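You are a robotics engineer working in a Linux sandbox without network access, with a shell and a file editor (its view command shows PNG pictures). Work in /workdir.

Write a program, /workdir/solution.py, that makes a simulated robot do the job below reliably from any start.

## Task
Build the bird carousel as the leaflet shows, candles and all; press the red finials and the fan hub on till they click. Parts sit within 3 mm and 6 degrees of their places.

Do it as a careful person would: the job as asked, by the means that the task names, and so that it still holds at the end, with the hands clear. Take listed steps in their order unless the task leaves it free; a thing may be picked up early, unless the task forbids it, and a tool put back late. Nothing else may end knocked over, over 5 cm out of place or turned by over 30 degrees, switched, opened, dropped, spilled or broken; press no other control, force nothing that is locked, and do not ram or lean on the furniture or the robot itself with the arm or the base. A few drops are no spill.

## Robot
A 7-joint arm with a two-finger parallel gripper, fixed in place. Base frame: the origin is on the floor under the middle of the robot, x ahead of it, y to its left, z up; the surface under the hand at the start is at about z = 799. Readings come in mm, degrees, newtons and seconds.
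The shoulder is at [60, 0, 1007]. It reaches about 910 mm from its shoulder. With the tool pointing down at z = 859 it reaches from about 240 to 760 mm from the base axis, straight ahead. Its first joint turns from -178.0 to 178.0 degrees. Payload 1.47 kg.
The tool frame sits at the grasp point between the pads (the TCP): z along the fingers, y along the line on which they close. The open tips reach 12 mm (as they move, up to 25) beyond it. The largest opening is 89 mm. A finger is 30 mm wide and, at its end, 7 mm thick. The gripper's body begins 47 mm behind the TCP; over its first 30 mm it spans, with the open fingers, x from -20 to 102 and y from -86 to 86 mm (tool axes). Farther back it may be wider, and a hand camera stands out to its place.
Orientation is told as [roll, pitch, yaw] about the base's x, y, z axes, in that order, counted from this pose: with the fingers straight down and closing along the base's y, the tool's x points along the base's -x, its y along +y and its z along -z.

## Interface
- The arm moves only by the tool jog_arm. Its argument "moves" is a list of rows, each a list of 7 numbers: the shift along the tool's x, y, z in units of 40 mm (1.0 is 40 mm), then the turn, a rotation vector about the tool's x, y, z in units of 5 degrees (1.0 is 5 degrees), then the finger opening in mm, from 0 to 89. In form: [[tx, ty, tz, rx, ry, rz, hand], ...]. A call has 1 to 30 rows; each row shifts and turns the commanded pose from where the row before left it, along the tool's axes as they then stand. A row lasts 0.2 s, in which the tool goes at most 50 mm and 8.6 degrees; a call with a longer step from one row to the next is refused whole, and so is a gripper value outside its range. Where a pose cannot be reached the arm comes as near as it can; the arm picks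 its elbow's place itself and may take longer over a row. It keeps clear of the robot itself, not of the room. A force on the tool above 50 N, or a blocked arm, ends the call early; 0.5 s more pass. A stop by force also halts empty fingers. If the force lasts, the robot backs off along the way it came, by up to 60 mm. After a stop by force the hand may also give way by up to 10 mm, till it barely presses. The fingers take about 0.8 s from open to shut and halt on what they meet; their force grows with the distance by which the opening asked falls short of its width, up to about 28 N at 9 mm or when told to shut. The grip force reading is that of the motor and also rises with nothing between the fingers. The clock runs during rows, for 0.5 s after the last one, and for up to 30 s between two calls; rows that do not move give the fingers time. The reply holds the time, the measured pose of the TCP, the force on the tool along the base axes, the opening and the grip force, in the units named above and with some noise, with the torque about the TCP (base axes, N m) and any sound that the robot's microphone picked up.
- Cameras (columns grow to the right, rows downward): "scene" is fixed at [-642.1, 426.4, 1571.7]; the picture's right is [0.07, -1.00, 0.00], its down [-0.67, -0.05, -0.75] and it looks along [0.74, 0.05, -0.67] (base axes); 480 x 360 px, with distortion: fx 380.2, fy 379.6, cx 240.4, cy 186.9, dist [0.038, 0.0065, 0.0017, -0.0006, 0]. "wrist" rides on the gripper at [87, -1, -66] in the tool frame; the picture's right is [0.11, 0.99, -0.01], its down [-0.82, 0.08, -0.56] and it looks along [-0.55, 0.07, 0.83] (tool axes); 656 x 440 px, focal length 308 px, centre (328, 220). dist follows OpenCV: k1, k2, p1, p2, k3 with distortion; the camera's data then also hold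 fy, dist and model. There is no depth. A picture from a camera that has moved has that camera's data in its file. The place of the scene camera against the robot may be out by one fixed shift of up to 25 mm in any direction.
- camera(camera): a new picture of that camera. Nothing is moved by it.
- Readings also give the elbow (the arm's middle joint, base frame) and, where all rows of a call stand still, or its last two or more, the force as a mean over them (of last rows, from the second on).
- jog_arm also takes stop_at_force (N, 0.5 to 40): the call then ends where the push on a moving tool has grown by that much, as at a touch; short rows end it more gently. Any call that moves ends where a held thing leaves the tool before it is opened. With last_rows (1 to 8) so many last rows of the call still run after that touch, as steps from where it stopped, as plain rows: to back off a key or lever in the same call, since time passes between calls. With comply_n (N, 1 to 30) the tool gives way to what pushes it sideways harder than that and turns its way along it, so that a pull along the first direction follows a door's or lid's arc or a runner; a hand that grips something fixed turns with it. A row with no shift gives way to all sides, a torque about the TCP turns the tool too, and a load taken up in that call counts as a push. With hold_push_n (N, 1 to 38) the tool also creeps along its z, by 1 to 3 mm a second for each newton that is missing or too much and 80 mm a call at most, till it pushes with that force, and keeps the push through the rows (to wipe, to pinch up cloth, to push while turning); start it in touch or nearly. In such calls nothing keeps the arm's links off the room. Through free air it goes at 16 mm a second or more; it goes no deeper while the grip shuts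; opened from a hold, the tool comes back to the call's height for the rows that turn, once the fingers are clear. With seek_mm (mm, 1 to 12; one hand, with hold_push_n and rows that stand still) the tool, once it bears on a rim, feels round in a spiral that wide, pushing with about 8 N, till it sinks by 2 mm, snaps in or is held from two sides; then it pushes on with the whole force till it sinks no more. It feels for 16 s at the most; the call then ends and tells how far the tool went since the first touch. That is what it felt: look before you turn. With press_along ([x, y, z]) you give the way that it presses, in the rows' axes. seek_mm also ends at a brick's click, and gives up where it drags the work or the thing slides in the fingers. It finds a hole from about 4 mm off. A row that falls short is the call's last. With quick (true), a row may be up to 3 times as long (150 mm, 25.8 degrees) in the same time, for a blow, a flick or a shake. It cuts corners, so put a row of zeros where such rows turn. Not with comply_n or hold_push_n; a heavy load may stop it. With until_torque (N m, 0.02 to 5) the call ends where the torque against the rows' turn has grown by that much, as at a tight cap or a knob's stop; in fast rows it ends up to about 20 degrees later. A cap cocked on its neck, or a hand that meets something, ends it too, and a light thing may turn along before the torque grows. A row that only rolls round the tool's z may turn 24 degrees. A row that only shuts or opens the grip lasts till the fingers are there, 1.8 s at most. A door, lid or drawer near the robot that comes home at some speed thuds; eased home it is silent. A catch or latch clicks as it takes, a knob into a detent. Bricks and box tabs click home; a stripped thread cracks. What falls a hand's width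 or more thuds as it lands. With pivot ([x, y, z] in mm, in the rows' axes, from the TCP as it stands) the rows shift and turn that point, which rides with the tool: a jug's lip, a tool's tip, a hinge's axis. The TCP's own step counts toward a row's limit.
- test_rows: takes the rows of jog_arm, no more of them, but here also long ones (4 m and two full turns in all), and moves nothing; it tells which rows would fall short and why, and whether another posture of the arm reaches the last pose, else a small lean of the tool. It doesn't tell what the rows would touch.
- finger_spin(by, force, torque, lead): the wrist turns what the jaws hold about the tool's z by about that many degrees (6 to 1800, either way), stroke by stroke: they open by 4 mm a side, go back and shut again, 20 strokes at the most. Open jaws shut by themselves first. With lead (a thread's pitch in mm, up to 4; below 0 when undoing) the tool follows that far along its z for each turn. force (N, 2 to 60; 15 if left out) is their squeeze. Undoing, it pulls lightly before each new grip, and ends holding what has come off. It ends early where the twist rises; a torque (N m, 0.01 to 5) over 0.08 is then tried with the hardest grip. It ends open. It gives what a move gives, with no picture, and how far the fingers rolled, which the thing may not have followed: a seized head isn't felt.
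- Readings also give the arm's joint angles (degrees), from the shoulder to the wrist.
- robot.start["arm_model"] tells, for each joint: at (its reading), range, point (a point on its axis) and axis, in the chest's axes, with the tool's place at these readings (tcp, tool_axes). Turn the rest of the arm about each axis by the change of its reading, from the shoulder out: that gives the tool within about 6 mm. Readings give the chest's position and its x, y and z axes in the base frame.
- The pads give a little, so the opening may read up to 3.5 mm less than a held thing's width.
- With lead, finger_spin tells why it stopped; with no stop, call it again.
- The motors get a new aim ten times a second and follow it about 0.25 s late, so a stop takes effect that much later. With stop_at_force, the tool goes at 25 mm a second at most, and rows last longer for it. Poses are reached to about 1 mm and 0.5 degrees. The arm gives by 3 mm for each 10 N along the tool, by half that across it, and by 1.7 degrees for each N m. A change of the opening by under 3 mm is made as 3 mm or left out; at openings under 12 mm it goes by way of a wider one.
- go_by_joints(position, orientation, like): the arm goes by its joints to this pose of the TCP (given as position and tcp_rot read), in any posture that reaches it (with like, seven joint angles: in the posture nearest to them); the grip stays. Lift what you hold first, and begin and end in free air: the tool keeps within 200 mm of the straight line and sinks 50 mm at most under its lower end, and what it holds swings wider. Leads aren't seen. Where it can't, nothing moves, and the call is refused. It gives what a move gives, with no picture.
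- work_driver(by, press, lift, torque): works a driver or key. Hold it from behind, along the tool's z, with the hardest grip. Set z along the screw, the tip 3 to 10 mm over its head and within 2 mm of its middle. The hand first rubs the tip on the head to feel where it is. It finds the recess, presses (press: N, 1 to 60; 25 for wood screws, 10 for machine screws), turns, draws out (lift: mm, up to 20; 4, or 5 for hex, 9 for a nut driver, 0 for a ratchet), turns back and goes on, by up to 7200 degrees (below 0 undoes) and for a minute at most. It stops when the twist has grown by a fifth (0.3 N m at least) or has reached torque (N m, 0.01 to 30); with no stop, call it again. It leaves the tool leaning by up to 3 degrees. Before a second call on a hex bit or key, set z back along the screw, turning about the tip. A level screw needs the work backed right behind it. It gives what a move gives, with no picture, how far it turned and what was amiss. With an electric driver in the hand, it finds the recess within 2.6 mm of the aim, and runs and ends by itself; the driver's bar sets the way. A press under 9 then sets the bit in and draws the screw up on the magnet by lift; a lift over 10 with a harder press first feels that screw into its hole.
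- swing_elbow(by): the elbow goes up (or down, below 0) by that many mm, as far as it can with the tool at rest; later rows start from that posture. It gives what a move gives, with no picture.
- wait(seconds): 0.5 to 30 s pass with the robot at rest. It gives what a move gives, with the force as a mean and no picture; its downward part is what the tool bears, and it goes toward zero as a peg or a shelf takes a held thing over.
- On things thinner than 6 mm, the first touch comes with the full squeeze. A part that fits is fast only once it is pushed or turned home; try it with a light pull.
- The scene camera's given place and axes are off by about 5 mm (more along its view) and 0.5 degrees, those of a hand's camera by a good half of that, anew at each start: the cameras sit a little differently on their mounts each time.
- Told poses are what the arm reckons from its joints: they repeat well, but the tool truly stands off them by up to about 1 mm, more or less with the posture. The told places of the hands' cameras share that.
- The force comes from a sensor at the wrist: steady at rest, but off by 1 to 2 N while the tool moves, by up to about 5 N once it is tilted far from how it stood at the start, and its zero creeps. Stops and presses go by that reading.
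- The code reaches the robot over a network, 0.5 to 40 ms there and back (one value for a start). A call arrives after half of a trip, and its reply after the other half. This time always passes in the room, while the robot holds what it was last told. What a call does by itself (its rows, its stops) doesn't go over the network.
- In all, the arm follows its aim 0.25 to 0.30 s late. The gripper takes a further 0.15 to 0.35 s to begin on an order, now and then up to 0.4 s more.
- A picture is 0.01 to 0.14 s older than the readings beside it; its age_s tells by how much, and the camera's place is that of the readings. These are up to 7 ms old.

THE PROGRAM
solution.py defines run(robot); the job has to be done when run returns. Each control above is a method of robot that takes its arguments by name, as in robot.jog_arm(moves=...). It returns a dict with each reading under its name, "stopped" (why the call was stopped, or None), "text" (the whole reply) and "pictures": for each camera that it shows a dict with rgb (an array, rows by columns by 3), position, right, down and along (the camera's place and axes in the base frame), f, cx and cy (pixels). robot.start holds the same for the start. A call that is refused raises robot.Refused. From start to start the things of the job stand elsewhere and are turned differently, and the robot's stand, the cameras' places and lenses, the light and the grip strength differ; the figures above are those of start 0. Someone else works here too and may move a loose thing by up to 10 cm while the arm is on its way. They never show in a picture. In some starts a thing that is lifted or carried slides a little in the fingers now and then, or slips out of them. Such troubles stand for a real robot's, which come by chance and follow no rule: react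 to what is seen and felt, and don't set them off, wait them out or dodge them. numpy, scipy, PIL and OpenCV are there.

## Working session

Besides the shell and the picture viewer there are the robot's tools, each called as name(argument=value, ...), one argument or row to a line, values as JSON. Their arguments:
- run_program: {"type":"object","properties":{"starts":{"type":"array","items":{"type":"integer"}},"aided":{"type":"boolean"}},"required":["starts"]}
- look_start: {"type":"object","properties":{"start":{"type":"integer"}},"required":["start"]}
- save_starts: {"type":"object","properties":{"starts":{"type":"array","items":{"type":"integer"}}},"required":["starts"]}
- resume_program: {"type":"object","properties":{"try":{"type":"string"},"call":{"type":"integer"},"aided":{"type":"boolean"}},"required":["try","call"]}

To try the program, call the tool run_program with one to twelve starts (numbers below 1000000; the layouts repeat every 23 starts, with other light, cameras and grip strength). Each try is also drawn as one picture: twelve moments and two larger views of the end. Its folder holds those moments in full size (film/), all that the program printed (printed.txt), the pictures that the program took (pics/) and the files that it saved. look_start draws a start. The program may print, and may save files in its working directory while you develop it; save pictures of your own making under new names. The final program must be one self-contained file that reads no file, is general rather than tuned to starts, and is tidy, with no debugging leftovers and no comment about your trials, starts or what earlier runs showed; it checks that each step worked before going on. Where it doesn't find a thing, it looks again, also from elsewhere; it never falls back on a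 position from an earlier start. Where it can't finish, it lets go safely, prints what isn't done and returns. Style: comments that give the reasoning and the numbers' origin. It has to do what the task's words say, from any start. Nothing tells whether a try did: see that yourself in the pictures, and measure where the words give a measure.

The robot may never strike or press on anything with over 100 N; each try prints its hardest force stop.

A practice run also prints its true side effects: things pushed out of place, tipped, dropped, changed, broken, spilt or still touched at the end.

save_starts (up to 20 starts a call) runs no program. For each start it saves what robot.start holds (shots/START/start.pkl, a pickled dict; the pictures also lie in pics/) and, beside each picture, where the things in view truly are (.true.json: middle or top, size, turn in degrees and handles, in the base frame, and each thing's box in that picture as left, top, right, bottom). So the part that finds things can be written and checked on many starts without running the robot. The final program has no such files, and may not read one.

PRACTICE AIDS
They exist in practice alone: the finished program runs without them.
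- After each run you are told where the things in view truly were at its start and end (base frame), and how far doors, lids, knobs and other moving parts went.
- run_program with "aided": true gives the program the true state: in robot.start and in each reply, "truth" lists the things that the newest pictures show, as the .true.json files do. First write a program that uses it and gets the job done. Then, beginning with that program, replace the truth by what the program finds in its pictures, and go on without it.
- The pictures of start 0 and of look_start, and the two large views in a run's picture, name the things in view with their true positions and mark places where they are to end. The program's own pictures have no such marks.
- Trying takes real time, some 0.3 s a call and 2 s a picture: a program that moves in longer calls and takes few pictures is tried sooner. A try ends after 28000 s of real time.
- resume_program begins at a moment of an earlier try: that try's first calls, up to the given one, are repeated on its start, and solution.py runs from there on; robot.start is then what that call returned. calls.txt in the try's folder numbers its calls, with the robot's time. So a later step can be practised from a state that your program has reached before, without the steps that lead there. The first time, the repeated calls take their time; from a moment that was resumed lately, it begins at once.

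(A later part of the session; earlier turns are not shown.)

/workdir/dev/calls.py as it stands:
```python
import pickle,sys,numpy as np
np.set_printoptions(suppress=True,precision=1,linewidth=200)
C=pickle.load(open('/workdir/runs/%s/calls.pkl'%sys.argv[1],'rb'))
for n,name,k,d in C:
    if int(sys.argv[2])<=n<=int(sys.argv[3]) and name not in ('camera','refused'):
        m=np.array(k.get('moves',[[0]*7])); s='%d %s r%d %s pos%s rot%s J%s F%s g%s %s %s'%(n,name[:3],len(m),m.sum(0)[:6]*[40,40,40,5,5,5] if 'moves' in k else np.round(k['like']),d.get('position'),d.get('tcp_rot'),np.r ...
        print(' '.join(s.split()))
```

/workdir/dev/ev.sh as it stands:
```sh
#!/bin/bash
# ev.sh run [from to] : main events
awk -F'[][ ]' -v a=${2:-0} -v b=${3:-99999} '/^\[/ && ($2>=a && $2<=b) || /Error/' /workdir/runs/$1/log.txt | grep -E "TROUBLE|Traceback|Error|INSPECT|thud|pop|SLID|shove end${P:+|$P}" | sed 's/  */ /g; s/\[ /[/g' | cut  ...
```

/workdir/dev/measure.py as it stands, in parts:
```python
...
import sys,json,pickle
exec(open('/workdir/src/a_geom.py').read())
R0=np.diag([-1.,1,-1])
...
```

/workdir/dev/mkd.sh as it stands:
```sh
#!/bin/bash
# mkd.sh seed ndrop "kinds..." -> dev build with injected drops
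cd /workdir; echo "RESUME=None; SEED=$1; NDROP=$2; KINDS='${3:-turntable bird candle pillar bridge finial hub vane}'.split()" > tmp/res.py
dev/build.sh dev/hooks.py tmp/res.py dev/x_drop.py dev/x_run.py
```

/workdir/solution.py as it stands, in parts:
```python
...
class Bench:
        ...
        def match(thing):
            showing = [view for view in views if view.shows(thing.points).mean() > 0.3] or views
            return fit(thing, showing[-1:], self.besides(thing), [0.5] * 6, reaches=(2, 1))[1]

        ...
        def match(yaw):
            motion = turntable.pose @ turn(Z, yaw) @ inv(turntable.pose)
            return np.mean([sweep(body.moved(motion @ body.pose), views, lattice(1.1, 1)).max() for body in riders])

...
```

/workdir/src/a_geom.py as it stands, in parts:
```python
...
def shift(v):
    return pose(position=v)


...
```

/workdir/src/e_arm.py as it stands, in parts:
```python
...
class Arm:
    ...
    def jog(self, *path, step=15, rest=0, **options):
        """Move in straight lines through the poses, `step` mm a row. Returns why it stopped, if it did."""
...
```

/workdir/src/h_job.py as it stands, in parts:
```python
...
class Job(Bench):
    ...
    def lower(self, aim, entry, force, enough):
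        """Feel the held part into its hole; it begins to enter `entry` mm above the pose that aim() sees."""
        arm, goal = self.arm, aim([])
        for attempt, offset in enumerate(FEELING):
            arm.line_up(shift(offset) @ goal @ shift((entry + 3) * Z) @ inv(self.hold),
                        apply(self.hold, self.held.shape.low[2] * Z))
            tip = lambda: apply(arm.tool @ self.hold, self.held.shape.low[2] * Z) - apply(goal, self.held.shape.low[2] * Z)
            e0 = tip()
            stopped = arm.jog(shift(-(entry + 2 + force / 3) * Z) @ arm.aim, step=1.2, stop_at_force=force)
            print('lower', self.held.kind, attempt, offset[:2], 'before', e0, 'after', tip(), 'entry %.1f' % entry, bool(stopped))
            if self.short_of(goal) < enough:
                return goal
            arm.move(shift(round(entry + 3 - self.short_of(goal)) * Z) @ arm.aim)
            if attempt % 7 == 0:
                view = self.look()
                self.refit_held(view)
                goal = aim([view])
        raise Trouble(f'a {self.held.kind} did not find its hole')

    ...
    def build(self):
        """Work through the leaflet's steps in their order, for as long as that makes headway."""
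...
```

```bash
cd /workdir && cat dev/ed.py && python3 - <<'E'
import re
def sub(f,a,b):
    s=open(f).read(); assert s.count(a)==1,(f,a,s.count(a)); open(f,'w').write(s.replace(a,b))
doc='''"""Builds the bird carousel in the order of its leaflet.

The steps are: the turntable onto the base, two birds, four candles, two pillars, the bridge, two
finials and the hub (each pressed till it clicks), and six vanes.

All that is known of the bench comes from the hand camera. Every part has a small mesh model, which
is laid over the edges in the pictures; that finds the loose parts, shows how one sits in the
fingers and checks it in its seat. The base serves as the target that calibrates the camera. Other
things on the table are carved out of the pictures as clutter, which the hand keeps clear of.

The work is one loop, Job.build. Each round does the next thing that is needed, from whatever state
the last one left. A step that fails its check raises Trouble, and the next round looks again, hunts
for a dropped part, turns an awkward one over or pushes it clear. When that makes no more headway,
the hand lets go, rises clear and tells what is not done.
"""

'''
s=open('src/a_geom.py').read(); open('src/a_geom.py','w').write(doc+s)
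sub('src/h_job.py',"            stopped = arm.jog(shift(-(entry + 2 + force / 3) * Z)","            arm.jog(shift(-(entry + 2 + force / 3) * Z)")
sub('src/h_job.py',", 'entry %.1f' % entry, bool(stopped))",", 'entry %.1f' % entry)")
for f in ('src/e_arm.py','src/h_job.py'):
    L=open(f).read().split('\n')
    for i,l in enumerate(L):
        if re.match(r"\s*(print\('(push|reach spare|took|shove|lower|bridge|short|seated|press touch|INSPECT)|tip = lambda|e0 = tip|tops = )",l): L[i]=l+'  #DBG'
    open(f,'w').write('\n'.join(L))
E
grep -c DBG src/*.py; grep -n "print(" src/*.py | grep -v DBG | cut -c1-170
cat > dev/build.sh <<'E'
#!/bin/bash
# usage: build.sh [extra dev files...]   (none = final: lines tagged #DBG are left out)
cd /workdir
if [ $# = 0 ]; then cat src/*.py | grep -v '#DBG' > solution.py; else cat src/*.py "$@" > solution.py; fi
python3 -m py_compile solution.py; wc -l solution.py
E
dev/build.sh; python3 -m pyflakes solution.py 2>&1 | head; awk 'length>125' solution.py | wc -l; cp solution.py tmp/final_candidate1.py
dev/mkd.sh 2 3 "bird candle pillar finial finial vane vane hub"
```

```text
def sub(p,a,b):
    p='/workdir/'+p; s=open(p).read(); assert s.count(a)>=1,(p,a); open(p,'w').write(s.replace(a,b))
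def cut(p,a,b,new):
    p='/workdir/'+p; s=open(p).read(); i=s.index(a); j=s.index(b,i) if b else len(s); open(p,'w').write(s[:i]+new+s[j:])
src/a_geom.py:0
src/b_kit.py:0
src/c_vision.py:0
src/d_find.py:0
src/e_arm.py:1
src/f_plan.py:0
src/g_bench.py:0
src/h_job.py:13
src/h_job.py:436:                print(f'A {part.kind} was put in its place, but can no longer be seen to be there.')
src/h_job.py:453:                print(f'Looking again: {trouble}.')
src/h_job.py:472:                print(f'While clearing up: {trouble}.')
src/h_job.py:474:        print(f'Not in place: {", ".join(left)}.' if left else 'The carousel is built.')
2170 solution.py
python3.13: No module named pyflakes
5
2319 solution.py
```

run_program(
  starts=[1,3,4,10,11,9],
  aided=true,
)

```text
start 1: the program ran to its end; ended at 2202 s after 1701 calls; force stops 1, the hardest at 56 N; side effects: none; picture: runs/044_start1/film.png
truly, at the start (base frame, mm): carousel turntable middle [671.0, 99.0, 889.0], turned 132.0 degrees; little blue bird middle [293.0, 238.0, 828.0], turned 157.0 degrees; little blue bird middle [620.0, 288.0, 828.0], turned 114.0 degrees; turned pillar middle [548.0, 263.0, 881.0], turned -9.0 degrees; turned pillar middle [589.0, 230.0, 881.0], turned 151.0 degrees; bridge bar middle [438.0, 103.0, 813.0], turned -43.0 degrees; fan vane middle [30.0, 494.0, 814.0], turned 96.0 degrees; fan vane middle [120.0, 564.0, 830.0], turned 149.0 degrees; fan vane middle [160.0, 631.0, 830.0], turned 149.0 degrees; fan vane middle [403.0, 482.0, 819.0], turned 121.0 degrees; fan vane middle [226.0, 502.0, 830.0], turned -31.0 degrees; fan vane middle [265.0, 569.0, 830.0], turned -31.0 degrees; little red candle middle [516.0, 223.0, 843.0], turned 126.0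 degrees; little red candle middle [556.0, 190.0, 843.0], turned 75.0 degrees; little red candle middle [596.0, 157.0, 843.0], turned 47.0 degrees; little red candle middle [629.0, 197.0, 843.0], turned 16.0 degrees
truly, at the end (base frame, mm): carousel turntable middle [328.0, 369.0, 910.0], turned -43.0 degrees; little blue bird middle [307.0, 346.0, 875.0], turned -44.0 degrees; little blue bird middle [349.0, 392.0, 875.0], turned 138.0 degrees; turned pillar middle [278.0, 418.0, 897.0], turned 85.0 degrees; turned pillar middle [376.0, 320.0, 895.0], turned -34.0 degrees; bridge bar middle [326.0, 371.0, 954.0], turned 135.0 degrees; fan vane middle [30.0, 494.0, 814.0], turned 96.0 degrees; fan vane middle [120.0, 564.0, 830.0], turned 149.0 degrees; fan vane middle [160.0, 631.0, 830.0], turned 149.0 degrees; fan vane middle [403.0, 482.0, 819.0], turned 121.0 degrees; fan vane middle [226.0, 502.0, 830.0], turned -31.0 degrees; fan vane middle [265.0, 569.0, 830.0], turned -31.0 degrees; little red candle middle [399.0, 375.0, 858.0], turned -129.0 degrees; little red candle middle [334.0, 439.0, 858.0], turned -102.0 degrees; little red candle middle [323.0, 297.0, 858.0], turned 35.0 degrees; little red candle middle [258.0, 361.0, 858.0], turned -169.0 degrees
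todo {'finial': 1, 'hub': 1, 'vane': 6} [1701, 2201.9]

start 3: the program ran to its end; ended at 2086 s after 1183 calls; force stops 0; side effects: carousel vane4 on the floor; picture: runs/044_start3/film.png
truly, at the start (base frame, mm): carousel turntable middle [521.0, 258.0, 894.0], turned 28.0 degrees; little blue bird middle [391.0, 440.0, 828.0], turned 158.0 degrees; little blue bird middle [582.0, -1.0, 828.0], turned -20.0 degrees; turned pillar middle [601.0, 207.0, 881.0], turned 98.0 degrees; turned pillar middle [636.0, 169.0, 881.0], turned -34.0 degrees; bridge bar middle [424.0, 148.0, 813.0], turned -92.0 degrees; fan vane middle [229.0, 264.0, 814.0], turned -64.0 degrees; fan vane middle [140.0, 536.0, 830.0], turned 130.0 degrees; fan vane middle [200.0, 585.0, 830.0], turned 130.0 degrees; fan vane middle [158.0, 392.0, 830.0], turned -50.0 degrees; fan vane middle [218.0, 441.0, 830.0], turned -51.0 degrees; fan vane middle [278.0, 491.0, 830.0], turned -50.0 degrees; little red candle middle [563.0, 173.0, 842.0], turned 108.0 degrees; little red candle middle [598.0, 134.0, 842.0], turned 40.0 degrees; little red candle middle [632.0, 96.0, 842.0], turned 134.0 degrees; little red candle middle [671.0, 131.0, 842.0], turned 18.0 degrees
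truly, at the end (base frame, mm): carousel turntable middle [342.0, 317.0, 909.0], turned 138.0 degrees; little blue bird middle [363.0, 341.0, 874.0], turned 139.0 degrees; little blue bird middle [641.0, -21.0, 828.0], turned 117.0 degrees; turned pillar middle [291.0, 364.0, 896.0], turned 22.0 degrees; turned pillar middle [393.0, 271.0, 896.0], turned -44.0 degrees; bridge bar middle [343.0, 318.0, 948.0], turned -42.0 degrees; fan vane middle [384.0, 278.0, 997.0], turned -43.0 degrees; fan vane middle [141.0, 536.0, 830.0], turned 130.0 degrees; fan vane middle [200.0, 585.0, 830.0], turned 130.0 degrees; fan vane middle [355.0, 373.0, 997.0], turned 77.0 degrees; fan vane middle [180.0, 39.0, 51.0], turned 178.0 degrees; fan vane middle [278.0, 491.0, 830.0], turned -50.0 degrees; little red candle middle [345.0, 388.0, 858.0], turned 15.0 degrees; little red candle middle [340.0, 246.0, 858.0], turned 69.0 degrees; little red candle middle [413.0, 327.0, 858.0], turned -134.0 degrees; little red candle middle [271.0, 307.0, 859.0], turned -100.0 degrees
todo {'bird': 1, 'vane': 4} [1183, 2085.8]

start 4: the program ran to its end; ended at 1726 s after 1068 calls; force stops 0; side effects: carousel finial1 on the floor; picture: runs/044_start4/film.png
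truly, at the start (base frame, mm): carousel turntable middle [742.0, 261.0, 890.0], turned -107.0 degrees; little blue bird middle [668.0, 39.0, 830.0], turned 119.0 degrees; little blue bird middle [588.0, 318.0, 830.0], turned 80.0 degrees; turned pillar middle [562.0, 233.0, 882.0], turned -73.0 degrees; turned pillar middle [597.0, 195.0, 882.0], turned 122.0 degrees; bridge bar middle [469.0, 131.0, 815.0], turned -76.0 degrees; fan vane middle [22.0, 423.0, 825.0], turned -22.0 degrees; fan vane middle [105.0, 530.0, 832.0], turned 127.0 degrees; fan vane middle [129.0, 594.0, 816.0], turned 15.0 degrees; fan vane middle [255.0, 591.0, 821.0], turned 125.0 degrees; fan vane middle [334.0, 477.0, 816.0], turned 126.0 degrees; fan vane middle [240.0, 479.0, 832.0], turned -53.0 degrees; little red candle middle [524.0, 198.0, 844.0], turned 122.0 degrees; little red candle middle [559.0, 160.0, 844.0], turned -94.0 degrees; little red candle middle [594.0, 122.0, 844.0], turned -72.0 degrees; little red candle middle [632.0, 157.0, 844.0], turned -90.0 degrees
truly, at the end (base frame, mm): carousel turntable middle [330.0, 342.0, 910.0], turned -54.0 degrees; little blue bird middle [354.0, 361.0, 876.0], turned 126.0 degrees; little blue bird middle [305.0, 323.0, 876.0], turned -55.0 degrees; turned pillar middle [373.0, 289.0, 897.0], turned -61.0 degrees; turned pillar middle [286.0, 395.0, 898.0], turned -37.0 degrees; bridge bar middle [330.0, 343.0, 950.0], turned 129.0 degrees; fan vane middle [22.0, 423.0, 825.0], turned -22.0 degrees; fan vane middle [105.0, 530.0, 832.0], turned 127.0 degrees; fan vane middle [129.0, 594.0, 816.0], turned 15.0 degrees; fan vane middle [255.0, 591.0, 821.0], turned 125.0 degrees; fan vane middle [334.0, 477.0, 816.0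], turned 126.0 degrees; fan vane middle [240.0, 479.0, 832.0], turned -53.0 degrees; little red candle middle [401.0, 341.0, 859.0], turned -76.0 degrees; little red candle middle [342.0, 411.0, 859.0], turned 24.0 degrees; little red candle middle [316.0, 272.0, 859.0], turned -80.0 degrees; little red candle middle [259.0, 342.0, 859.0], turned 163.0 degrees
todo {'finial': 2, 'hub': 1, 'vane': 6} [1068, 1725.8]

start 10: the program ran to its end; ended at 1732 s after 1130 calls; force stops 0; side effects: none; picture: runs/044_start10/film.png
truly, at the start (base frame, mm): carousel turntable middle [489.0, 256.0, 882.0], turned -93.0 degrees; little blue bird middle [737.0, 298.0, 824.0], turned 147.0 degrees; little blue bird middle [656.0, 46.0, 824.0], turned 170.0 degrees; turned pillar middle [566.0, 220.0, 871.0], turned 44.0 degrees; turned pillar middle [601.0, 190.0, 871.0], turned -106.0 degrees; bridge bar middle [453.0, 151.0, 810.0], turned 126.0 degrees; fan vane middle [61.0, 524.0, 816.0], turned -53.0 degrees; fan vane middle [441.0, 478.0, 811.0], turned 144.0 degrees; fan vane middle [215.0, 626.0, 826.0], turned 123.0 degrees; fan vane middle [181.0, 450.0, 814.0], turned 34.0 degrees; fan vane middle [216.0, 497.0, 826.0], turned -57.0 degrees; fan vane middle [309.0, 538.0, 811.0], turned -146.0 degrees; little red candle middle [536.0, 185.0, 837.0], turned -75.0 degrees; little red candle middle [570.0, 155.0, 837.0], turned 80.0 degrees; little red candle middle [605.0, 125.0, 837.0], turned -163.0 degrees; little red candle middle [635.0, 159.0, 837.0], turned -6.0 degrees
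truly, at the end (base frame, mm): carousel turntable middle [362.0, 348.0, 896.0], turned -76.0 degrees; little blue bird middle [389.0, 355.0, 865.0], turned 104.0 degrees; little blue bird middle [335.0, 341.0, 865.0], turned -77.0 degrees; turned pillar middle [346.0, 408.0, 884.0], turned 30.0 degrees; turned pillar middle [378.0, 289.0, 884.0], turned 93.0 degrees; bridge bar middle [362.0, 349.0, 931.0], turned -75.0 degrees; fan vane middle [325.0, 313.0, 975.0], turned -136.0 degrees; fan vane middle [349.0, 398.0, 975.0], turned 104.0 degrees; fan vane middle [399.0, 384.0, 975.0], turned 44.0 degrees; fan vane middle [374.0, 299.0, 975.0], turned -76.0 degrees; fan vane middle [411.0, 335.0, 975.0], turned -16.0 degrees; fan vane middle [313.0, 363.0, 975.0], turned 164.0 degrees; little red candle middle [305.0, 375.0, 851.0], turned -124.0 degrees; little red candle middle [326.0, 297.0, 850.0], turned -161.0 degrees; little red candle middle [398.0, 401.0, 850.0], turned 74.0 degrees; red finial middle [378.0, 289.0, 948.0], turned -90.0 degrees
todo {} [1130, 1732.4]

start 11: the program ran to its end; ended at 1570 s after 1076 calls; force stops 0; side effects: none; picture: runs/044_start11/film.png
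truly, at the start (base frame, mm): carousel turntable middle [572.0, 349.0, 868.0], turned 53.0 degrees; little blue bird middle [677.0, 405.0, 811.0], turned -173.0 degrees; little blue bird middle [564.0, 90.0, 811.0], turned -110.0 degrees; turned pillar middle [637.0, 296.0, 857.0], turned 69.0 degrees; turned pillar middle [663.0, 259.0, 857.0], turned 123.0 degrees; bridge bar middle [425.0, 197.0, 797.0], turned 125.0 degrees; fan vane middle [56.0, 519.0, 798.0], turned 101.0 degrees; fan vane middle [133.0, 586.0, 812.0], turned 146.0 degrees; fan vane middle [473.0, 472.0, 798.0], turned -40.0 degrees; fan vane middle [184.0, 470.0, 812.0], turned -34.0 degrees; fan vane middle [222.0, 526.0, 812.0], turned -34.0 degrees; fan vane middle [167.0, 646.0, 807.0], turned -111.0 degrees; little red candle middle [600.0, 270.0, 823.0], turned -77.0 degrees; little red candle middle [626.0, 233.0, 823.0], turned -37.0 degrees; little red candle middle [652.0, 195.0, 823.0], turned -76.0 degrees; little red candle middle [689.0, 221.0, 823.0], turned -81.0 degrees
truly, at the end (base frame, mm): carousel turntable middle [336.0, 367.0, 882.0], turned 167.0 degrees; little blue bird middle [342.0, 394.0, 851.0], turned 166.0 degrees; little blue bird middle [330.0, 340.0, 851.0], turned -16.0 degrees; turned pillar middle [394.0, 351.0, 870.0], turned 15.0 degrees; turned pillar middle [277.0, 382.0, 870.0], turned -34.0 degrees; bridge bar middle [335.0, 367.0, 916.0], turned -15.0 degrees; fan vane middle [301.0, 330.0, 959.0], turned -134.0 degrees; fan vane middle [350.0, 319.0, 959.0], turned -74.0 degrees; fan vane middle [322.0, 415.0, 959.0], turned 106.0 degrees; fan vane middle [287.0, 379.0, 959.0], turned 166.0 degrees; fan vane middle [370.0, 403.0,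 959.0], turned 46.0 degrees; fan vane middle [384.0, 355.0, 959.0], turned -14.0 degrees; little red candle middle [362.0, 310.0, 837.0], turned 56.0 degrees; little red candle middle [386.0, 403.0, 837.0], turned -57.0 degrees; little red candle middle [309.0, 423.0, 837.0], turned 151.0 degrees; little red candle middle [284.0, 331.0, 837.0], turned -173.0 degrees
todo {} [1076, 1569.8]

start 9: the program ran to its end; ended at 2988 s after 1891 calls; force stops 1, the hardest at 70 N; side effects: none; picture: runs/044_start9/film.png
truly, at the start (base frame, mm): carousel turntable middle [745.0, 125.0, 881.0], turned -122.0 degrees; little blue bird middle [646.0, 349.0, 826.0], turned -143.0 degrees; little blue bird middle [522.0, 29.0, 826.0], turned 70.0 degrees; turned pillar middle [567.0, 260.0, 874.0], turned -97.0 degrees; turned pillar middle [594.0, 220.0, 874.0], turned 5.0 degrees; bridge bar middle [482.0, 166.0, 812.0], turned -64.0 degrees; fan vane middle [117.0, 526.0, 827.0], turned 140.0 degrees; fan vane middle [273.0, 266.0, 813.0], turned -66.0 degrees; fan vane middle [213.0, 687.0, 818.0], turned -170.0 degrees; fan vane middle [301.0, 575.0, 828.0], turned 103.0 degrees; fan vane middle [249.0, 509.0, 827.0], turned -40.0 degrees; fan vane middle [118.0, 443.0, 813.0], turned 107.0 degrees; little red candle middle [528.0, 233.0, 839.0], turned 34.0 degrees; little red candle middle [554.0, 194.0, 839.0], turned 51.0 degrees; little red candle middle [581.0, 154.0, 839.0], turned 135.0 degrees; little red candle middle [620.0, 181.0, 839.0], turned -127.0 degrees
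truly, at the end (base frame, mm): carousel turntable middle [372.0, 414.0, 900.0], turned -107.0 degrees; little blue bird middle [400.0, 406.0, 868.0], turned 71.0 degrees; little blue bird middle [345.0, 422.0, 868.0], turned -107.0 degrees; turned pillar middle [380.0, 476.0, 888.0], turned 72.0 degrees; turned pillar middle [364.0, 351.0, 888.0], turned -135.0 degrees; bridge bar middle [372.0, 414.0, 936.0], turned -97.0 degrees; fan vane middle [404.0, 372.0, 981.0], turned -53.0 degrees; fan vane middle [340.0, 455.0, 981.0], turned 127.0 degrees; fan vane middle [352.0, 365.0, 981.0], turned -113.0 degrees; fan vane middle [392.0, 462.0, 981.0], turned 67.0 degrees; fan vane middle [320.0, 407.0, 981.0], turned -173.0 degrees; fan vane middle [424.0, 420.0, 981.0], turned 7.0 degrees; little red candle middle [327.0, 461.0, 853.0], turned -37.0 degrees; little red candle middle [317.0, 378.0, 853.0], turned 20.0 degrees; little red candle middle [416.0, 366.0, 853.0], turned -155.0 degrees; little red candle middle [427.0, 450.0, 853.0], turned -58.0 degrees
todo {} [1891, 2988.1]
```

```bash
cd /workdir && for s in 1 3 4; do echo "== $s"; P="INJECT" W=150 dev/ev.sh 044_start$s | grep -v "INSPECT \[\]" | head -32; done
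```

```text
== 1
[225 363s] INJECT candle [617.6 222.9 206.73]
[226 365s] TEXT jog_arm heard: thud
[227 366s] TROUBLE injected drop
[422 640s] INJECT pillar [568.47 254.21 187.8 ]
[423 642s] TEXT jog_arm heard: thud
[424 644s] TROUBLE injected drop
[460 697s] TROUBLE a pillar is not where it was
[494 741s] TROUBLE a pillar is not where it was
[615 902s] held pillar m 0.66 gap 16.8 foot [1.71 0.1 2.15] r [0. 7.81 -0.15] SLID
[711 1038s] INJECT finial [443.47 167.88 89.55]
[713 1042s] TROUBLE injected drop
[830 1182s] TROUBLE a finial did not stay in its place
[836 1192s] TROUBLE a finial is not where it was
[992 1412s] INSPECT ['bridge']
[1580 2017s] TEXT jog_arm heard: thud
[1595 2033s] TROUBLE a finial did not stay in its place
[1626 2092s] TROUBLE the force on the tool passed its limit at 56 N (the readings are from after the stop); the commanded pose is now the measured one
[1672 2164s] TROUBLE a finial was not found
== 3
[303 444s] INJECT pillar [614.2 180.97 198.1 ]
[304 446s] TEXT jog_arm heard: thud
[305 448s] TROUBLE injected drop
[344 494s] held pillar m 0.66 gap 17.1 foot [0.44 0.25 2.98] r [-0. 1.8 -0.19] SLID
[353 507s] held pillar m 0.71 gap 17.1 foot [-0.03 -0.16 -3.1 ] r [0.01 -1.5 0.14] SLID
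[446 653s] INJECT finial [591.56 91.11 101.34]
[448 656s] TROUBLE injected drop
[611 882s] held vane m 0.45 gap 10.6 foot [-2.82 12.18 2.35] r [-30.04 -1.28 -17.8 ] SLID
[618 890s] held vane m 0.58 gap 10.6 foot [1.93 0.12 -2.3 ] r [0.09 0.33 0.09] SLID
[648 934s] INJECT vane [320.55 324.65 258.71]
[649 936s] TEXT jog_arm heard: thud, thud
[650 938s] TROUBLE injected drop
[717 1084s] TROUBLE a vane was not found
[768 1189s] held vane m 0.56 gap 10.6 foot [0.47 0.1 0.74] r [0.16 2.4 0. ] SLID
[803 1232s] INSPECT ['bird']
[804 1232s] TROUBLE a bird did not stay in its place
== 4
[245 404s] INJECT candle [494.98 360.1 205.2 ]
[246 405s] TEXT jog_arm heard: thud
[247 407s] TROUBLE injected drop
[490 763s] INJECT finial [284.05 216.52 123.41]
[491 765s] TEXT jog_arm heard: thud, thud
[492 766s] TROUBLE injected drop
[537 831s] TROUBLE a finial was not found
[587 907s] TROUBLE a finial was not found
[643 993s] TROUBLE a finial was not found
[686 1050s] TROUBLE a finial was not found
[740 1167s] TROUBLE a finial was not found
[784 1245s] TROUBLE a finial was not found
[830 1325s] TROUBLE a finial was not found
[877 1399s] TROUBLE a finial was not found
[923 1474s] TROUBLE a finial was not found
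[967 1548s] TROUBLE a finial was not found
[1014 1633s] TROUBLE a finial was not found
[1067 1721s] TROUBLE a finial was not found
```

```bash
cd /workdir && for s in 9 10 11; do echo "== $s"; P="INJECT" W=150 dev/ev.sh 044_start$s | grep -v "INSPECT \[\]" | head -40; done
```

```text
== 9
[245 437s] held bird m 0.71 gap 15.5 foot [-0.09 1.97 -0.51] r [-9.09 -0.71 -4.58] SLID
[398 673s] INJECT pillar [457.71 431.67 115.99]
[400 676s] TROUBLE injected drop
[481 798s] INSPECT ['bird']
[495 818s] TROUBLE a bird did not stay in its place
[505 864s] TROUBLE the fingers did not close on a bird as they should
[513 884s] TROUBLE a bird is not where it was
[635 1120s] TROUBLE stopped in row 19: the force on the tool passed its limit at 70 N (the readings are from after the stop); the commanded pose is no
[798 1417s] INJECT finial [561.71 -1.71 117.08]
[799 1419s] TEXT jog_arm heard: thud
[800 1421s] TROUBLE injected drop
[898 1554s] held finial m 0.47 gap 18.3 foot [0.18 0.07 -1. ] r [-0. -6.34 -0. ] SLID
[977 1643s] TROUBLE a finial did not find its hole
[1066 1789s] held finial m 0.48 gap 18.0 foot [0.27 0.18 -1.12] r [-0. -6.57 0.03] SLID
[1114 1843s] TROUBLE a finial did not find its hole
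[1127 1885s] TEXT jog_arm heard: thud | stopped in row 4: the held thing left the tool; the commanded pose is now the measured one
[1127 1885s] TROUBLE stopped in row 4: the held thing left the tool; the commanded pose is now the measured one
[1236 2028s] INJECT hub [527.41 209.51 171.12]
[1237 2030s] TEXT jog_arm heard: thud
[1238 2031s] TROUBLE injected drop
[1435 2330s] TROUBLE the arm fell short of a pose
[1471 2381s] held vane m 0.72 gap 12.7 foot [-1.4 0.01 -1.5 ] r [-0.27 3.64 0.03] SLID
[1513 2435s] TROUBLE a vane is not where it was
[1578 2535s] held vane m 0.59 gap 9.9 foot [-2.09 11.1 1.6 ] r [-35.17 -4.43 -1.53] SLID
[1623 2600s] TROUBLE a vane is not where it was
[1679 2678s] TROUBLE a vane is not where it was
[1745 2776s] held vane m 0.46 gap 9.9 foot [-2.6 11.92 3.79] r [-35.98 -7.38 -2.32] SLID
== 10
[128 226s] INJECT bird [734.66 269.37 102.39]
[129 228s] TEXT jog_arm heard: thud
[130 229s] TROUBLE injected drop
[324 572s] INJECT candle [324.84 302.61 181.92]
[325 574s] TEXT jog_arm heard: thud
[326 576s] TROUBLE injected drop
[455 762s] held candle m 0.74 gap 12.0 foot [0.84 -0.41 2.53] r [0.37 0.36 -0.27] SLID
[542 887s] INJECT pillar [496.38 350.12 84.3 ]
[544 891s] TROUBLE injected drop
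[618 1040s] shove end [-0.73 -24.67 0.03] [-0.9 0.7 0.3]
[724 1176s] held bridge m 0.88 gap 21.1 foot [0.08 0.09 2.53] r [0.01 0.11 0.01] SLID
[881 1393s] held vane m 0.63 gap 12.7 foot [-2.9 -1.2 -4.97] r [14.38 -2.96 -8.84] SLID
[969 1520s] held vane m 0.68 gap 9.6 foot [-1.61 10.55 1.84] r [-35.12 -4.54 -1.36] SLID
[1018 1581s] held vane m 0.72 gap 10.3 foot [0.15 10.23 1.13] r [-28.25 -3.19 15.82] SLID
== 11
[247 407s] INJECT candle [555.46 279.73 121.67]
[248 408s] TEXT jog_arm heard: thud
[249 410s] TROUBLE injected drop
[383 603s] held candle m 0.70 gap 12.2 foot [-0.44 0.14 2.65] r [0.06 -1.16 -0.05] SLID
[455 701s] INJECT pillar [516.79 376.46 90.19]
[456 702s] TEXT jog_arm heard: thud
[457 704s] TROUBLE injected drop
[506 791s] shove end [-24. 6.19 0.01] [1.2 -1. -0.5]
[737 1105s] INJECT hub [642.39 59.26 82.84]
[738 1106s] TEXT jog_arm heard: thud
[739 1108s] TROUBLE injected drop
[836 1237s] held vane m 0.65 gap 9.7 foot [-2.27 11.16 2.89] r [-37.03 -5.58 -1.98] SLID
[884 1297s] TROUBLE stopped in row 8: the arm was blocked (arm near the robot's body); the commanded pose is now the measured one
[907 1326s] held vane m 0.56 gap 10.1 foot [-0.07 10.68 0.43] r [-28.92 -0.02 16.65] SLID
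```

```bash
cd /workdir && cat dev/tr.py | head -20; P="lower|short|push|took|seated|press touch|held|click|snap" W=170 dev/ev.sh 044_start1 712 1000 | grep -v SNAP | head -90
```

```text
# tr.py run word from to : true places of things whose name holds the word, whenever they change
import pickle,sys
last=None
for n,name,k,d in pickle.load(open('/workdir/runs/%s/calls.pkl'%sys.argv[1],'rb')):
    if int(sys.argv[3])<=n<=int(sys.argv[4]) and name=='camera' and 'truth' in d:
        s=' | '.join('%s %s y%d t%d'%(t['name'].split()[-1][:4],[int(x) for x in t['centre']],t.get('yaw',0),t.get('tilt',0)) for t in d['truth'] if any(w in t['name'] for w in sys.argv[2].split(',')))
        if s and s!=last: print(n,s)
        last=s or last
[713 1042s] TROUBLE injected drop
[752 1092s] took finial gap 20.3 width 20.1 off [-0.79 -0.37 0.21]
[754 1094s] held finial m 0.76 gap 20.3 foot [0.18 0.02 0.04] r [0. -0.01 0.01] 
[761 1102s] held finial m 0.71 gap 20.3 foot [0.03 -0.02 0.02] r [0. 0.03 0.02] 
[765 1108s] lower finial 0 [0. 0.] before [0.5 -0.5 12.39] after [0.1 -0.32 7.02] entry 9.7
[767 1109s] held finial m 0.75 gap 20.3 foot [-0.02 0.05 -0.01] r [-0. -0.01 -0.03] 
[769 1113s] lower finial 1 [0. 0.] before [-0.22 0.33 12. ] after [-0.12 0.02 6.01] entry 9.7
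[770 1114s] push [-0.1 0.3 -0.2] [1.1 2. 4. ] 0
[771 1114s] push [0.4 -0.2 -0.1] [1. 2. 9.] 0
[772 1115s] push [0.4 0.5 -0.2] [1.5 2.3 12.2] 0
[773 1116s] push [-0.8 0.6 -2.3] [1.2 2.3 13.6] 0
[774 1117s] push [0.4 -0.3 -3.3] [1.4 2.2 15.4] 0
[775 1118s] push [0.1 0.2 -3.4] [1.4 2.4 19.8] 0
[776 1118s] push [-0.1 0.1 -4.4] [1.5 3. 22.2] 0
[777 1119s] push [0.2 1.4 -4.3] [1.6 3.5 26.4] 0
[778 1120s] short 2.0608242894004434
[790 1138s] seated finial [0.52 0.47 0.17] [-0.02 0.03 -0. ]
[798 1151s] press touch [-0.04 -0.29 2. ]
[799 1152s] push [0.6 -0.7 -0.2] [1. 1.1 2.6] 0
[800 1152s] push [0.2 0.9 -0.6] [1.1 1. 5.3] 0
[801 1153s] push [0.3 0.3 -0.7] [1.3 1. 7.9] 0
[802 1154s] push [0.1 0.3 -0.8] [0.9 0.7 10.8] 0
[803 1155s] push [-0.2 0. -0.8] [0.9 0.9 12.7] 0
[804 1156s] push [1. 1.2 -0.7] [0.9 0.9 15.2] 0
[805 1156s] push [-0.2 0.3 -0.8] [0.7 0.9 17.8] 0
[806 1157s] push [0. 0.3 -0.9] [0.9 1.1 20.6] 0
[807 1158s] push [0.5 -0.3 -1. ] [0.7 0.7 23.5] 0
[808 1159s] push [0.4 0.5 -1. ] [0.5 1. 26.6] 0
[809 1159s] push [0.4 0.9 -1.1] [0.4 1. 28.9] 0
[810 1160s] push [-0.4 0.3 -1.3] [0.5 1.2 31.7] 0
[811 1161s] push [0.8 0.2 -1.4] [0.4 1. 34.2] 0
[812 1162s] push [1. 0.6 -1.4] [0.8 1. 37.6] 0
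[813 1162s] push [0.3 0.4 -1.5] [0.4 0.9 39.8] 0
[814 1163s] push [-1. -0.3 -1.3] [0.1 1.2 41.6] 0
[817 1167s] seated finial [1.92 2.7 0.37] [-0.1 0.08 0. ]
[822 1173s] seated finial [2.06 3.07 0.58] [-0.17 0.16 -0. ]
[826 1178s] seated finial [1.48 2.97 1.23] [-0.27 0.23 0. ]
[830 1182s] seated finial [1.43 3.07 0.88] [-0.39 0.32 0. ]
[830 1182s] TROUBLE a finial did not stay in its place
[836 1192s] TROUBLE a finial is not where it was
[887 1283s] took finial gap 19.9 width 20.1 off [0.23 0.68 0.61]
[889 1285s] held finial m 0.88 gap 19.9 foot [-0.36 -0.01 -0.35] r [-0.01 0.26 -0.07] 
[921 1329s] took finial gap 19.5 width 20.1 off [0.67 0.09 -0.86]
[923 1331s] held finial m 0.83 gap 19.5 foot [0.14 0.01 -0.07] r [-0.01 0. 0.07] 
[932 1345s] held finial m 0.82 gap 19.5 foot [-0.01 0.01 0.03] r [0. -0.03 -0.07] 
[936 1352s] lower finial 0 [0. 0.] before [-0.86 1.41 12.62] after [-0.25 1.18 8.42] entry 9.7
[938 1353s] held finial m 0.75 gap 19.5 foot [-0.11 0.01 -0.01] r [0. -0.13 -0.04] 
[941 1358s] lower finial 1 [0. 0.] before [-0.36 0.57 12.53] after [-0.08 1.56 0.84] entry 9.7
[942 1359s] push [0.1 0.1 -0.1] [-0.1 0.7 5.9] 0
[943 1359s] push [0.1 0.7 -0.5] [-0.2 0.8 9.5] 0
[944 1360s] push [-0.2 0.4 -0.7] [0. 0.5 12.7] 0
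[945 1361s] push [0.6 0.6 -1.4] [-0.1 0.5 15. ] 0
[946 1362s] short 0.20760976002384268
[949 1366s] seated finial [-0.17 -0.28 0.1 ] [0.03 -0.01 0. ]
[960 1382s] press touch [0.21 0.47 -0.64]
[961 1382s] push [0.1 0.4 -0.1] [0.8 0.7 2.2] 0
[962 1383s] push [-0.1 0. -0.2] [0.7 0.9 4.8] 0
[963 1384s] push [0.4 0.5 -0.3] [1. 0.7 7.4] 0
[964 1385s] push [0.2 0.3 -0.4] [1. 0.8 9.6] 0
[965 1385s] push [0.3 0.4 -0.5] [1.2 0.9 11.6] 0
[966 1386s] push [-0.4 0.2 -0.5] [1.3 1.1 13.8] 0
[967 1387s] push [0.6 0.9 -1. ] [0.9 1.1 16.7] 0
[968 1388s] TEXT jog_arm heard: snap
[968 1388s] push [-0.8 0.9 -1.6] [0.3 2. 18.2] 1
[971 1391s] seated finial [-1.35 2.92 0.34] [0.01 -0.01 0. ]
[976 1396s] seated finial [-1.02 2.18 0.24] [0. -0.02 0. ]
[992 1412s] seated turntable [-0.34 -0.15 0.62] [0.01 1.08 1.4 ]
[992 1412s] seated bird [0.59 0.24 0.32] [-0.26 -0.53 1.08]
[992 1412s] seated bird [0.28 0.38 0.25] [0.02 -0.27 -1.35]
[992 1412s] seated candle [-0.05 0.13 0.06] [0.05 -0.56 0. ]
[992 1412s] seated candle [0.02 0.08 0.29] [-0.03 0.08 0. ]
[992 1412s] seated candle [0.04 -0.06 -0.05] [-0.27 0.04 0. ]
[992 1412s] seated candle [-0.12 -0.13 -0.03] [-0.54 0.4 0. ]
[992 1412s] seated pillar [0.27 0.14 -0.45] [-0.51 0.48 -0. ]
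[992 1412s] seated pillar [0.57 0.42 -0.42] [-0.28 0.89 0. ]
[992 1412s] seated bridge [-3.25 0.52 3.59] [0.33 -3.04 0.35]
[992 1412s] seated finial [0.08 0.02 0.2 ] [0.11 0.02 0. ]
[992 1412s] INSPECT ['bridge']
[1000 1425s] took finial gap 19.9 width 20.1 off [0.32 0.15 0.84]
```

```bash
cd /workdir && python3 dev/calls.py 044_start9 626 637 | cut -c1-220; python3 dev/calls.py 044_start1 1620 1628 | cut -c1-220; python3 dev/calls.py 044_start11 878 886 | cut -c1-220; sed 's/  */ /g' runs/044_start3/log.txt | awk -F'[][ ]' '$2>=804' | grep -v -E "refit|match|search|SNAP" | cut -c1-150 | uniq -c -f2 | head -20
```

```text
626 jog r6 [ 0. -70. 25. -0. 0. 0.] pos[661.4, 55.5, 896.9] rot[-0.1, -29.3, 115.5] J[-5. 42. 1. 70. 25. 84. 54.] F[-0.6, -2.1, -1.0] g35.3
628 jog r13 [ 0.2 0.3 64.4 0.2 0.1 0.6] pos[647.4, 84.0, 840.1] rot[-0.1, -29.4, 115.0] J[-3. 42. 2. 80. 26. 74. 53.] F[-0.2, -2.2, -1.0] g35.3
629 jog r3 [ 0. -0. 0. -0. 0. 0.] pos[647.7, 83.9, 840.2] rot[-0.1, -29.4, 115.0] J[-3. 42. 2. 80. 26. 74. 53.] F[-0.3, -2.2, -1.1] g16.4
630 jog r7 [-21.9 -0.3 -39.3 -0. 0. 0. ] pos[648.3, 83.0, 885.9] rot[-0.1, -29.4, 115.0] J[-3. 39. 2. 77. 26. 79. 55.] F[-0.4, -1.9, -1.2] g16.4
632 jog r11 [-147.2 74.2 -216.9 -0.2 -0.3 0.2] pos[570.6, 71.8, 1146.6] rot[0.2, -29.4, 114.7] J[ -6. 22. 2. 61. 26. 110. 67.] F[-0.5, -2.1, -0.8] g16.4
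633 go_ r1 [ 57. 16. 0. 66. -10. 126. -21.] pos[320.0, 320.7, 1146.3] rot[0.3, -29.9, -106.3] J[ 56. 16. 2. 66. -11. 126. -20.] F[-1.5, 1.1, 0.5] g16.4
634 jog r1 [ 0. 0. 0. 0. -0. 0.] pos[320.7, 320.6, 1146.6] rot[0.3, -29.8, -106.4] J[ 55. 16. 2. 66. -11. 126. -20.] F[-1.4, 0.9, 0.6] g16.4
635 jog r19 [215.2 49.9 130.4 -0. -0. -0. ] pos[399.6, 420.1, 964.2] rot[-0.9, -27.6, -105.2] J[ 53. 40. 4. 60. -10. 107. -19.] F[-1.9, 1.6, -0.7] g16.4 stopped in row 19: the force on the tool passed its limit at
636 jog r10 [-20.8 -0.6 -39.9 -0. 0. -0. ] pos[400.5, 418.8, 1013.0] rot[-0.7, -27.3, -105.4] J[ 54. 42. 3. 48. -11. 116. -20.] F[-1.7, 0.5, 0.3] g16.4
637 jog r3 [-37.8 -7. -41. -0. -0. 0. ] pos[389.9, 406.0, 1067.1] rot[-0.7, -27.3, -105.5] J[ 54. 42. 3. 40. -11. 125. -22.] F[-1.2, 0.9, 0.7] g16.4
1620 jog r2 [ 1.2 -0.1 -7.2 0.1 0. -0. ] pos[426.2, 438.2, 946.9] rot[-0.1, 10.0, 0.0] J[ 48. 26. -1. 84. 8. 77. -135.] F[1.3, 1.3, -0.7] g88.9
1621 go_ r1 [ 76. 60. 0. 40. -27. 60. 56.] pos[324.9, 751.4, 947.8] rot[0.1, 32.9, -149.7] J[ 77. 60. -3. 40. -24. 59. 55.] F[0.9, 1.1, -1.2] g88.9
1622 jog r1 [-0. 0. 0. 0. -0. 0.] pos[325.1, 751.3, 947.7] rot[0.2, 32.9, -149.7] J[ 77. 60. -3. 40. -24. 59. 55.] F[0.9, 0.9, -1.1] g88.9
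1623 jog r2 [-6.5 -0.1 10.7 0. 0.1 0.3] pos[326.1, 751.9, 934.7] rot[-0.4, 33.1, -150.5] J[ 77. 59. -3. 42. -25. 57. 56.] F[0.7, 1.0, -0.9] g88.9
1625 jog r3 [ 29.1 -0.1 -43.3 0.1 0.1 0.4] pos[326.5, 751.6, 987.1] rot[-0.7, 33.3, -150.8] J[ 77. 67. -3. 20. -22. 70. 51.] F[0.8, 1.0, -1.2] g88.9
1626 go_ r1 [61. 38. 0. 73. -1. 36. 2.] pos[379.3, 721.4, 983.4] rot[7.9, 28.8, -117.0] J[ 70. 49. -2. 53. -12. 51. 13.] F[-1.0, 2.6, -2.0] g88.9 the force on the tool passed its limit at 56 N (the readings
1627 jog r3 [ 21.2 5.3 -38.2 -0. -0. -0. ] pos[376.3, 723.4, 1026.0] rot[5.9, 29.2, -118.3] J[ 69. 50. -1. 44. -10. 58. 12.] F[-3.9, 5.4, -4.1] g88.9
1628 jog r2 [ 0.4 3.7 -1. -1.4 -0.3 -1.2] pos[379.0, 722.0, 1027.0] rot[7.5, 29.0, -117.1] J[ 69. 50. -1. 43. -11. 58. 11.] F[-5.8, 3.1, -4.6] g88.9
878 go_ r1 [107. 1. 6. 130. -43. 54. 80.] pos[-17.6, 451.9, 908.5] rot[18.9, 27.6, -115.0] J[105. 1. 8. 130. -43. 54. 80.] F[2.6, -1.4, -0.8] g88.6
879 jog r1 [ 0. -0. 0. 0. 0. -0.] pos[-18.7, 451.9, 908.3] rot[18.9, 27.6, -115.0] J[105. 1. 8. 130. -42. 54. 80.] F[2.7, -1.4, -1.0] g14.4
881 jog r9 [ 0.2 -5.8 -0.5 -0.6 -0.2 -30.7] pos[-23.6, 453.2, 906.7] rot[30.7, 14.3, -85.4] J[104. 2. 10. 129. -43. 55. 51.] F[2.2, -1.6, -0.9] g14.4
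884 jog r9 [ 3.2 -5.5 -0.6 -0.3 -0.6 -30.7] pos[-27.7, 455.2, 905.3] rot[33.5, 2.5, -66.9] J[104. 3. 11. 128. -43. 56. 29.] F[2.9, -1.4, -0.8] g14.4 stopped in row 8: the arm was blocked (arm near the robot's
885 go_ r1 [ 90. 1. 0. 135. -49. 21. 72.] pos[76.5, 522.2, 910.5] rot[0.1, 33.1, -119.8] J[ 90. 2. -0. 135. -49. 21. 72.] F[2.1, -2.0, -1.0] g14.4
886 jog r1 [ 0. 0. 0. -0. -0. 0.] pos[76.5, 522.3, 910.4] rot[0.2, 33.1, -119.6] J[ 90. 2. -0. 135. -49. 21. 72.] F[2.2, -1.9, -0.8] g14.4
      1 [804 1232s] seated bird [-0.29 -0.11 0.22] [ -0.04 -0.76 -35. ]
      1 [804 1232s] seated bird [-0.25 -0.08 0.22] [ -0.07 -0.73 -35.17]
      1 [804 1232s] seated bird [-0.25 -0.07 0.22] [ -0.08 -0.71 -35.29]
      1 [804 1232s] seated bird [-0.25 -0.07 0.21] [ -0.09 -0.68 -35.28]
      1 [804 1232s] TROUBLE a bird did not stay in its place
      1 [804 1232s] Looking again: a bird did not stay in its place.
      1 [804 1232s] PLAN none 0.8s
      1 [804 1232s] PLAN 3.4s ASIDE grasp [ 0.19 -10.47 46.41] z[-0.01 0.69 -0.72] yaw -68.7 w 47.0 costs 2.0 3.6 3.6 lean 44 44 open 18 [ 57. -23. 0. 161. -7
      1 [804 1232s] PLAN 11.6s ASIDE grasp [ 0.19 -10.47 46.41] z[-0.01 0.69 -0.72] yaw -68.7 w 47.0 costs 2.0 3.6 3.8 lean 44 44 open 18 [ 57. -23. 0. 161. -
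      1 [810 1272s] reach spare 0.63
      1 [812 1278s] took bird gap 46.7 width 47.0 off [-0.21 0.6 0.62]
      1 [814 1280s] held bird m 0.59 gap 46.7 foot [-0.14 -0.23 -0.42] r [0.56 0.39 0.27] 
      1 [841 1320s] PLAN none 4.4s
      1 [841 1320s] PLAN 0.0s ASIDE grasp [ 1.08 0. 39.82] z[ 0. 0. -1.] yaw 180.0 w 18.1 costs 0.0 0.0 0.0 lean 1 1 open 18 [ -2. 28. 0. 100. -1. 52. -117.] 
      1 [841 1320s] PLAN 1.2s ASIDE grasp [ 1.08 0. 39.82] z[ 0. 0. -1.] yaw 180.0 w 18.1 costs 0.0 0.0 0.0 lean 1 2 open 18 [ -2. 28. 0. 100. -1. 52. -117.] 
      1 [847 1357s] reach spare 4.38
      1 [849 1363s] took bird gap 17.9 width 18.1 off [ 0.5 -0.15 0.77]
      1 [851 1365s] held bird m 0.78 gap 17.9 foot [-0.19 0.09 -0.05] r [-0.44 0.15 0.03] 
      1 [872 1394s] PLAN none 4.5s
      1 [872 1394s] PLAN 0.0s ASIDE grasp [ 1.08 0. 39.82] z[ 0. 0. -1.] yaw 180.0 w 18.1 costs 0.0 0.0 0.0 lean 0 0 open 18 [-2. 28. 0. 99. 1. 53. 62.] [-2. 
```

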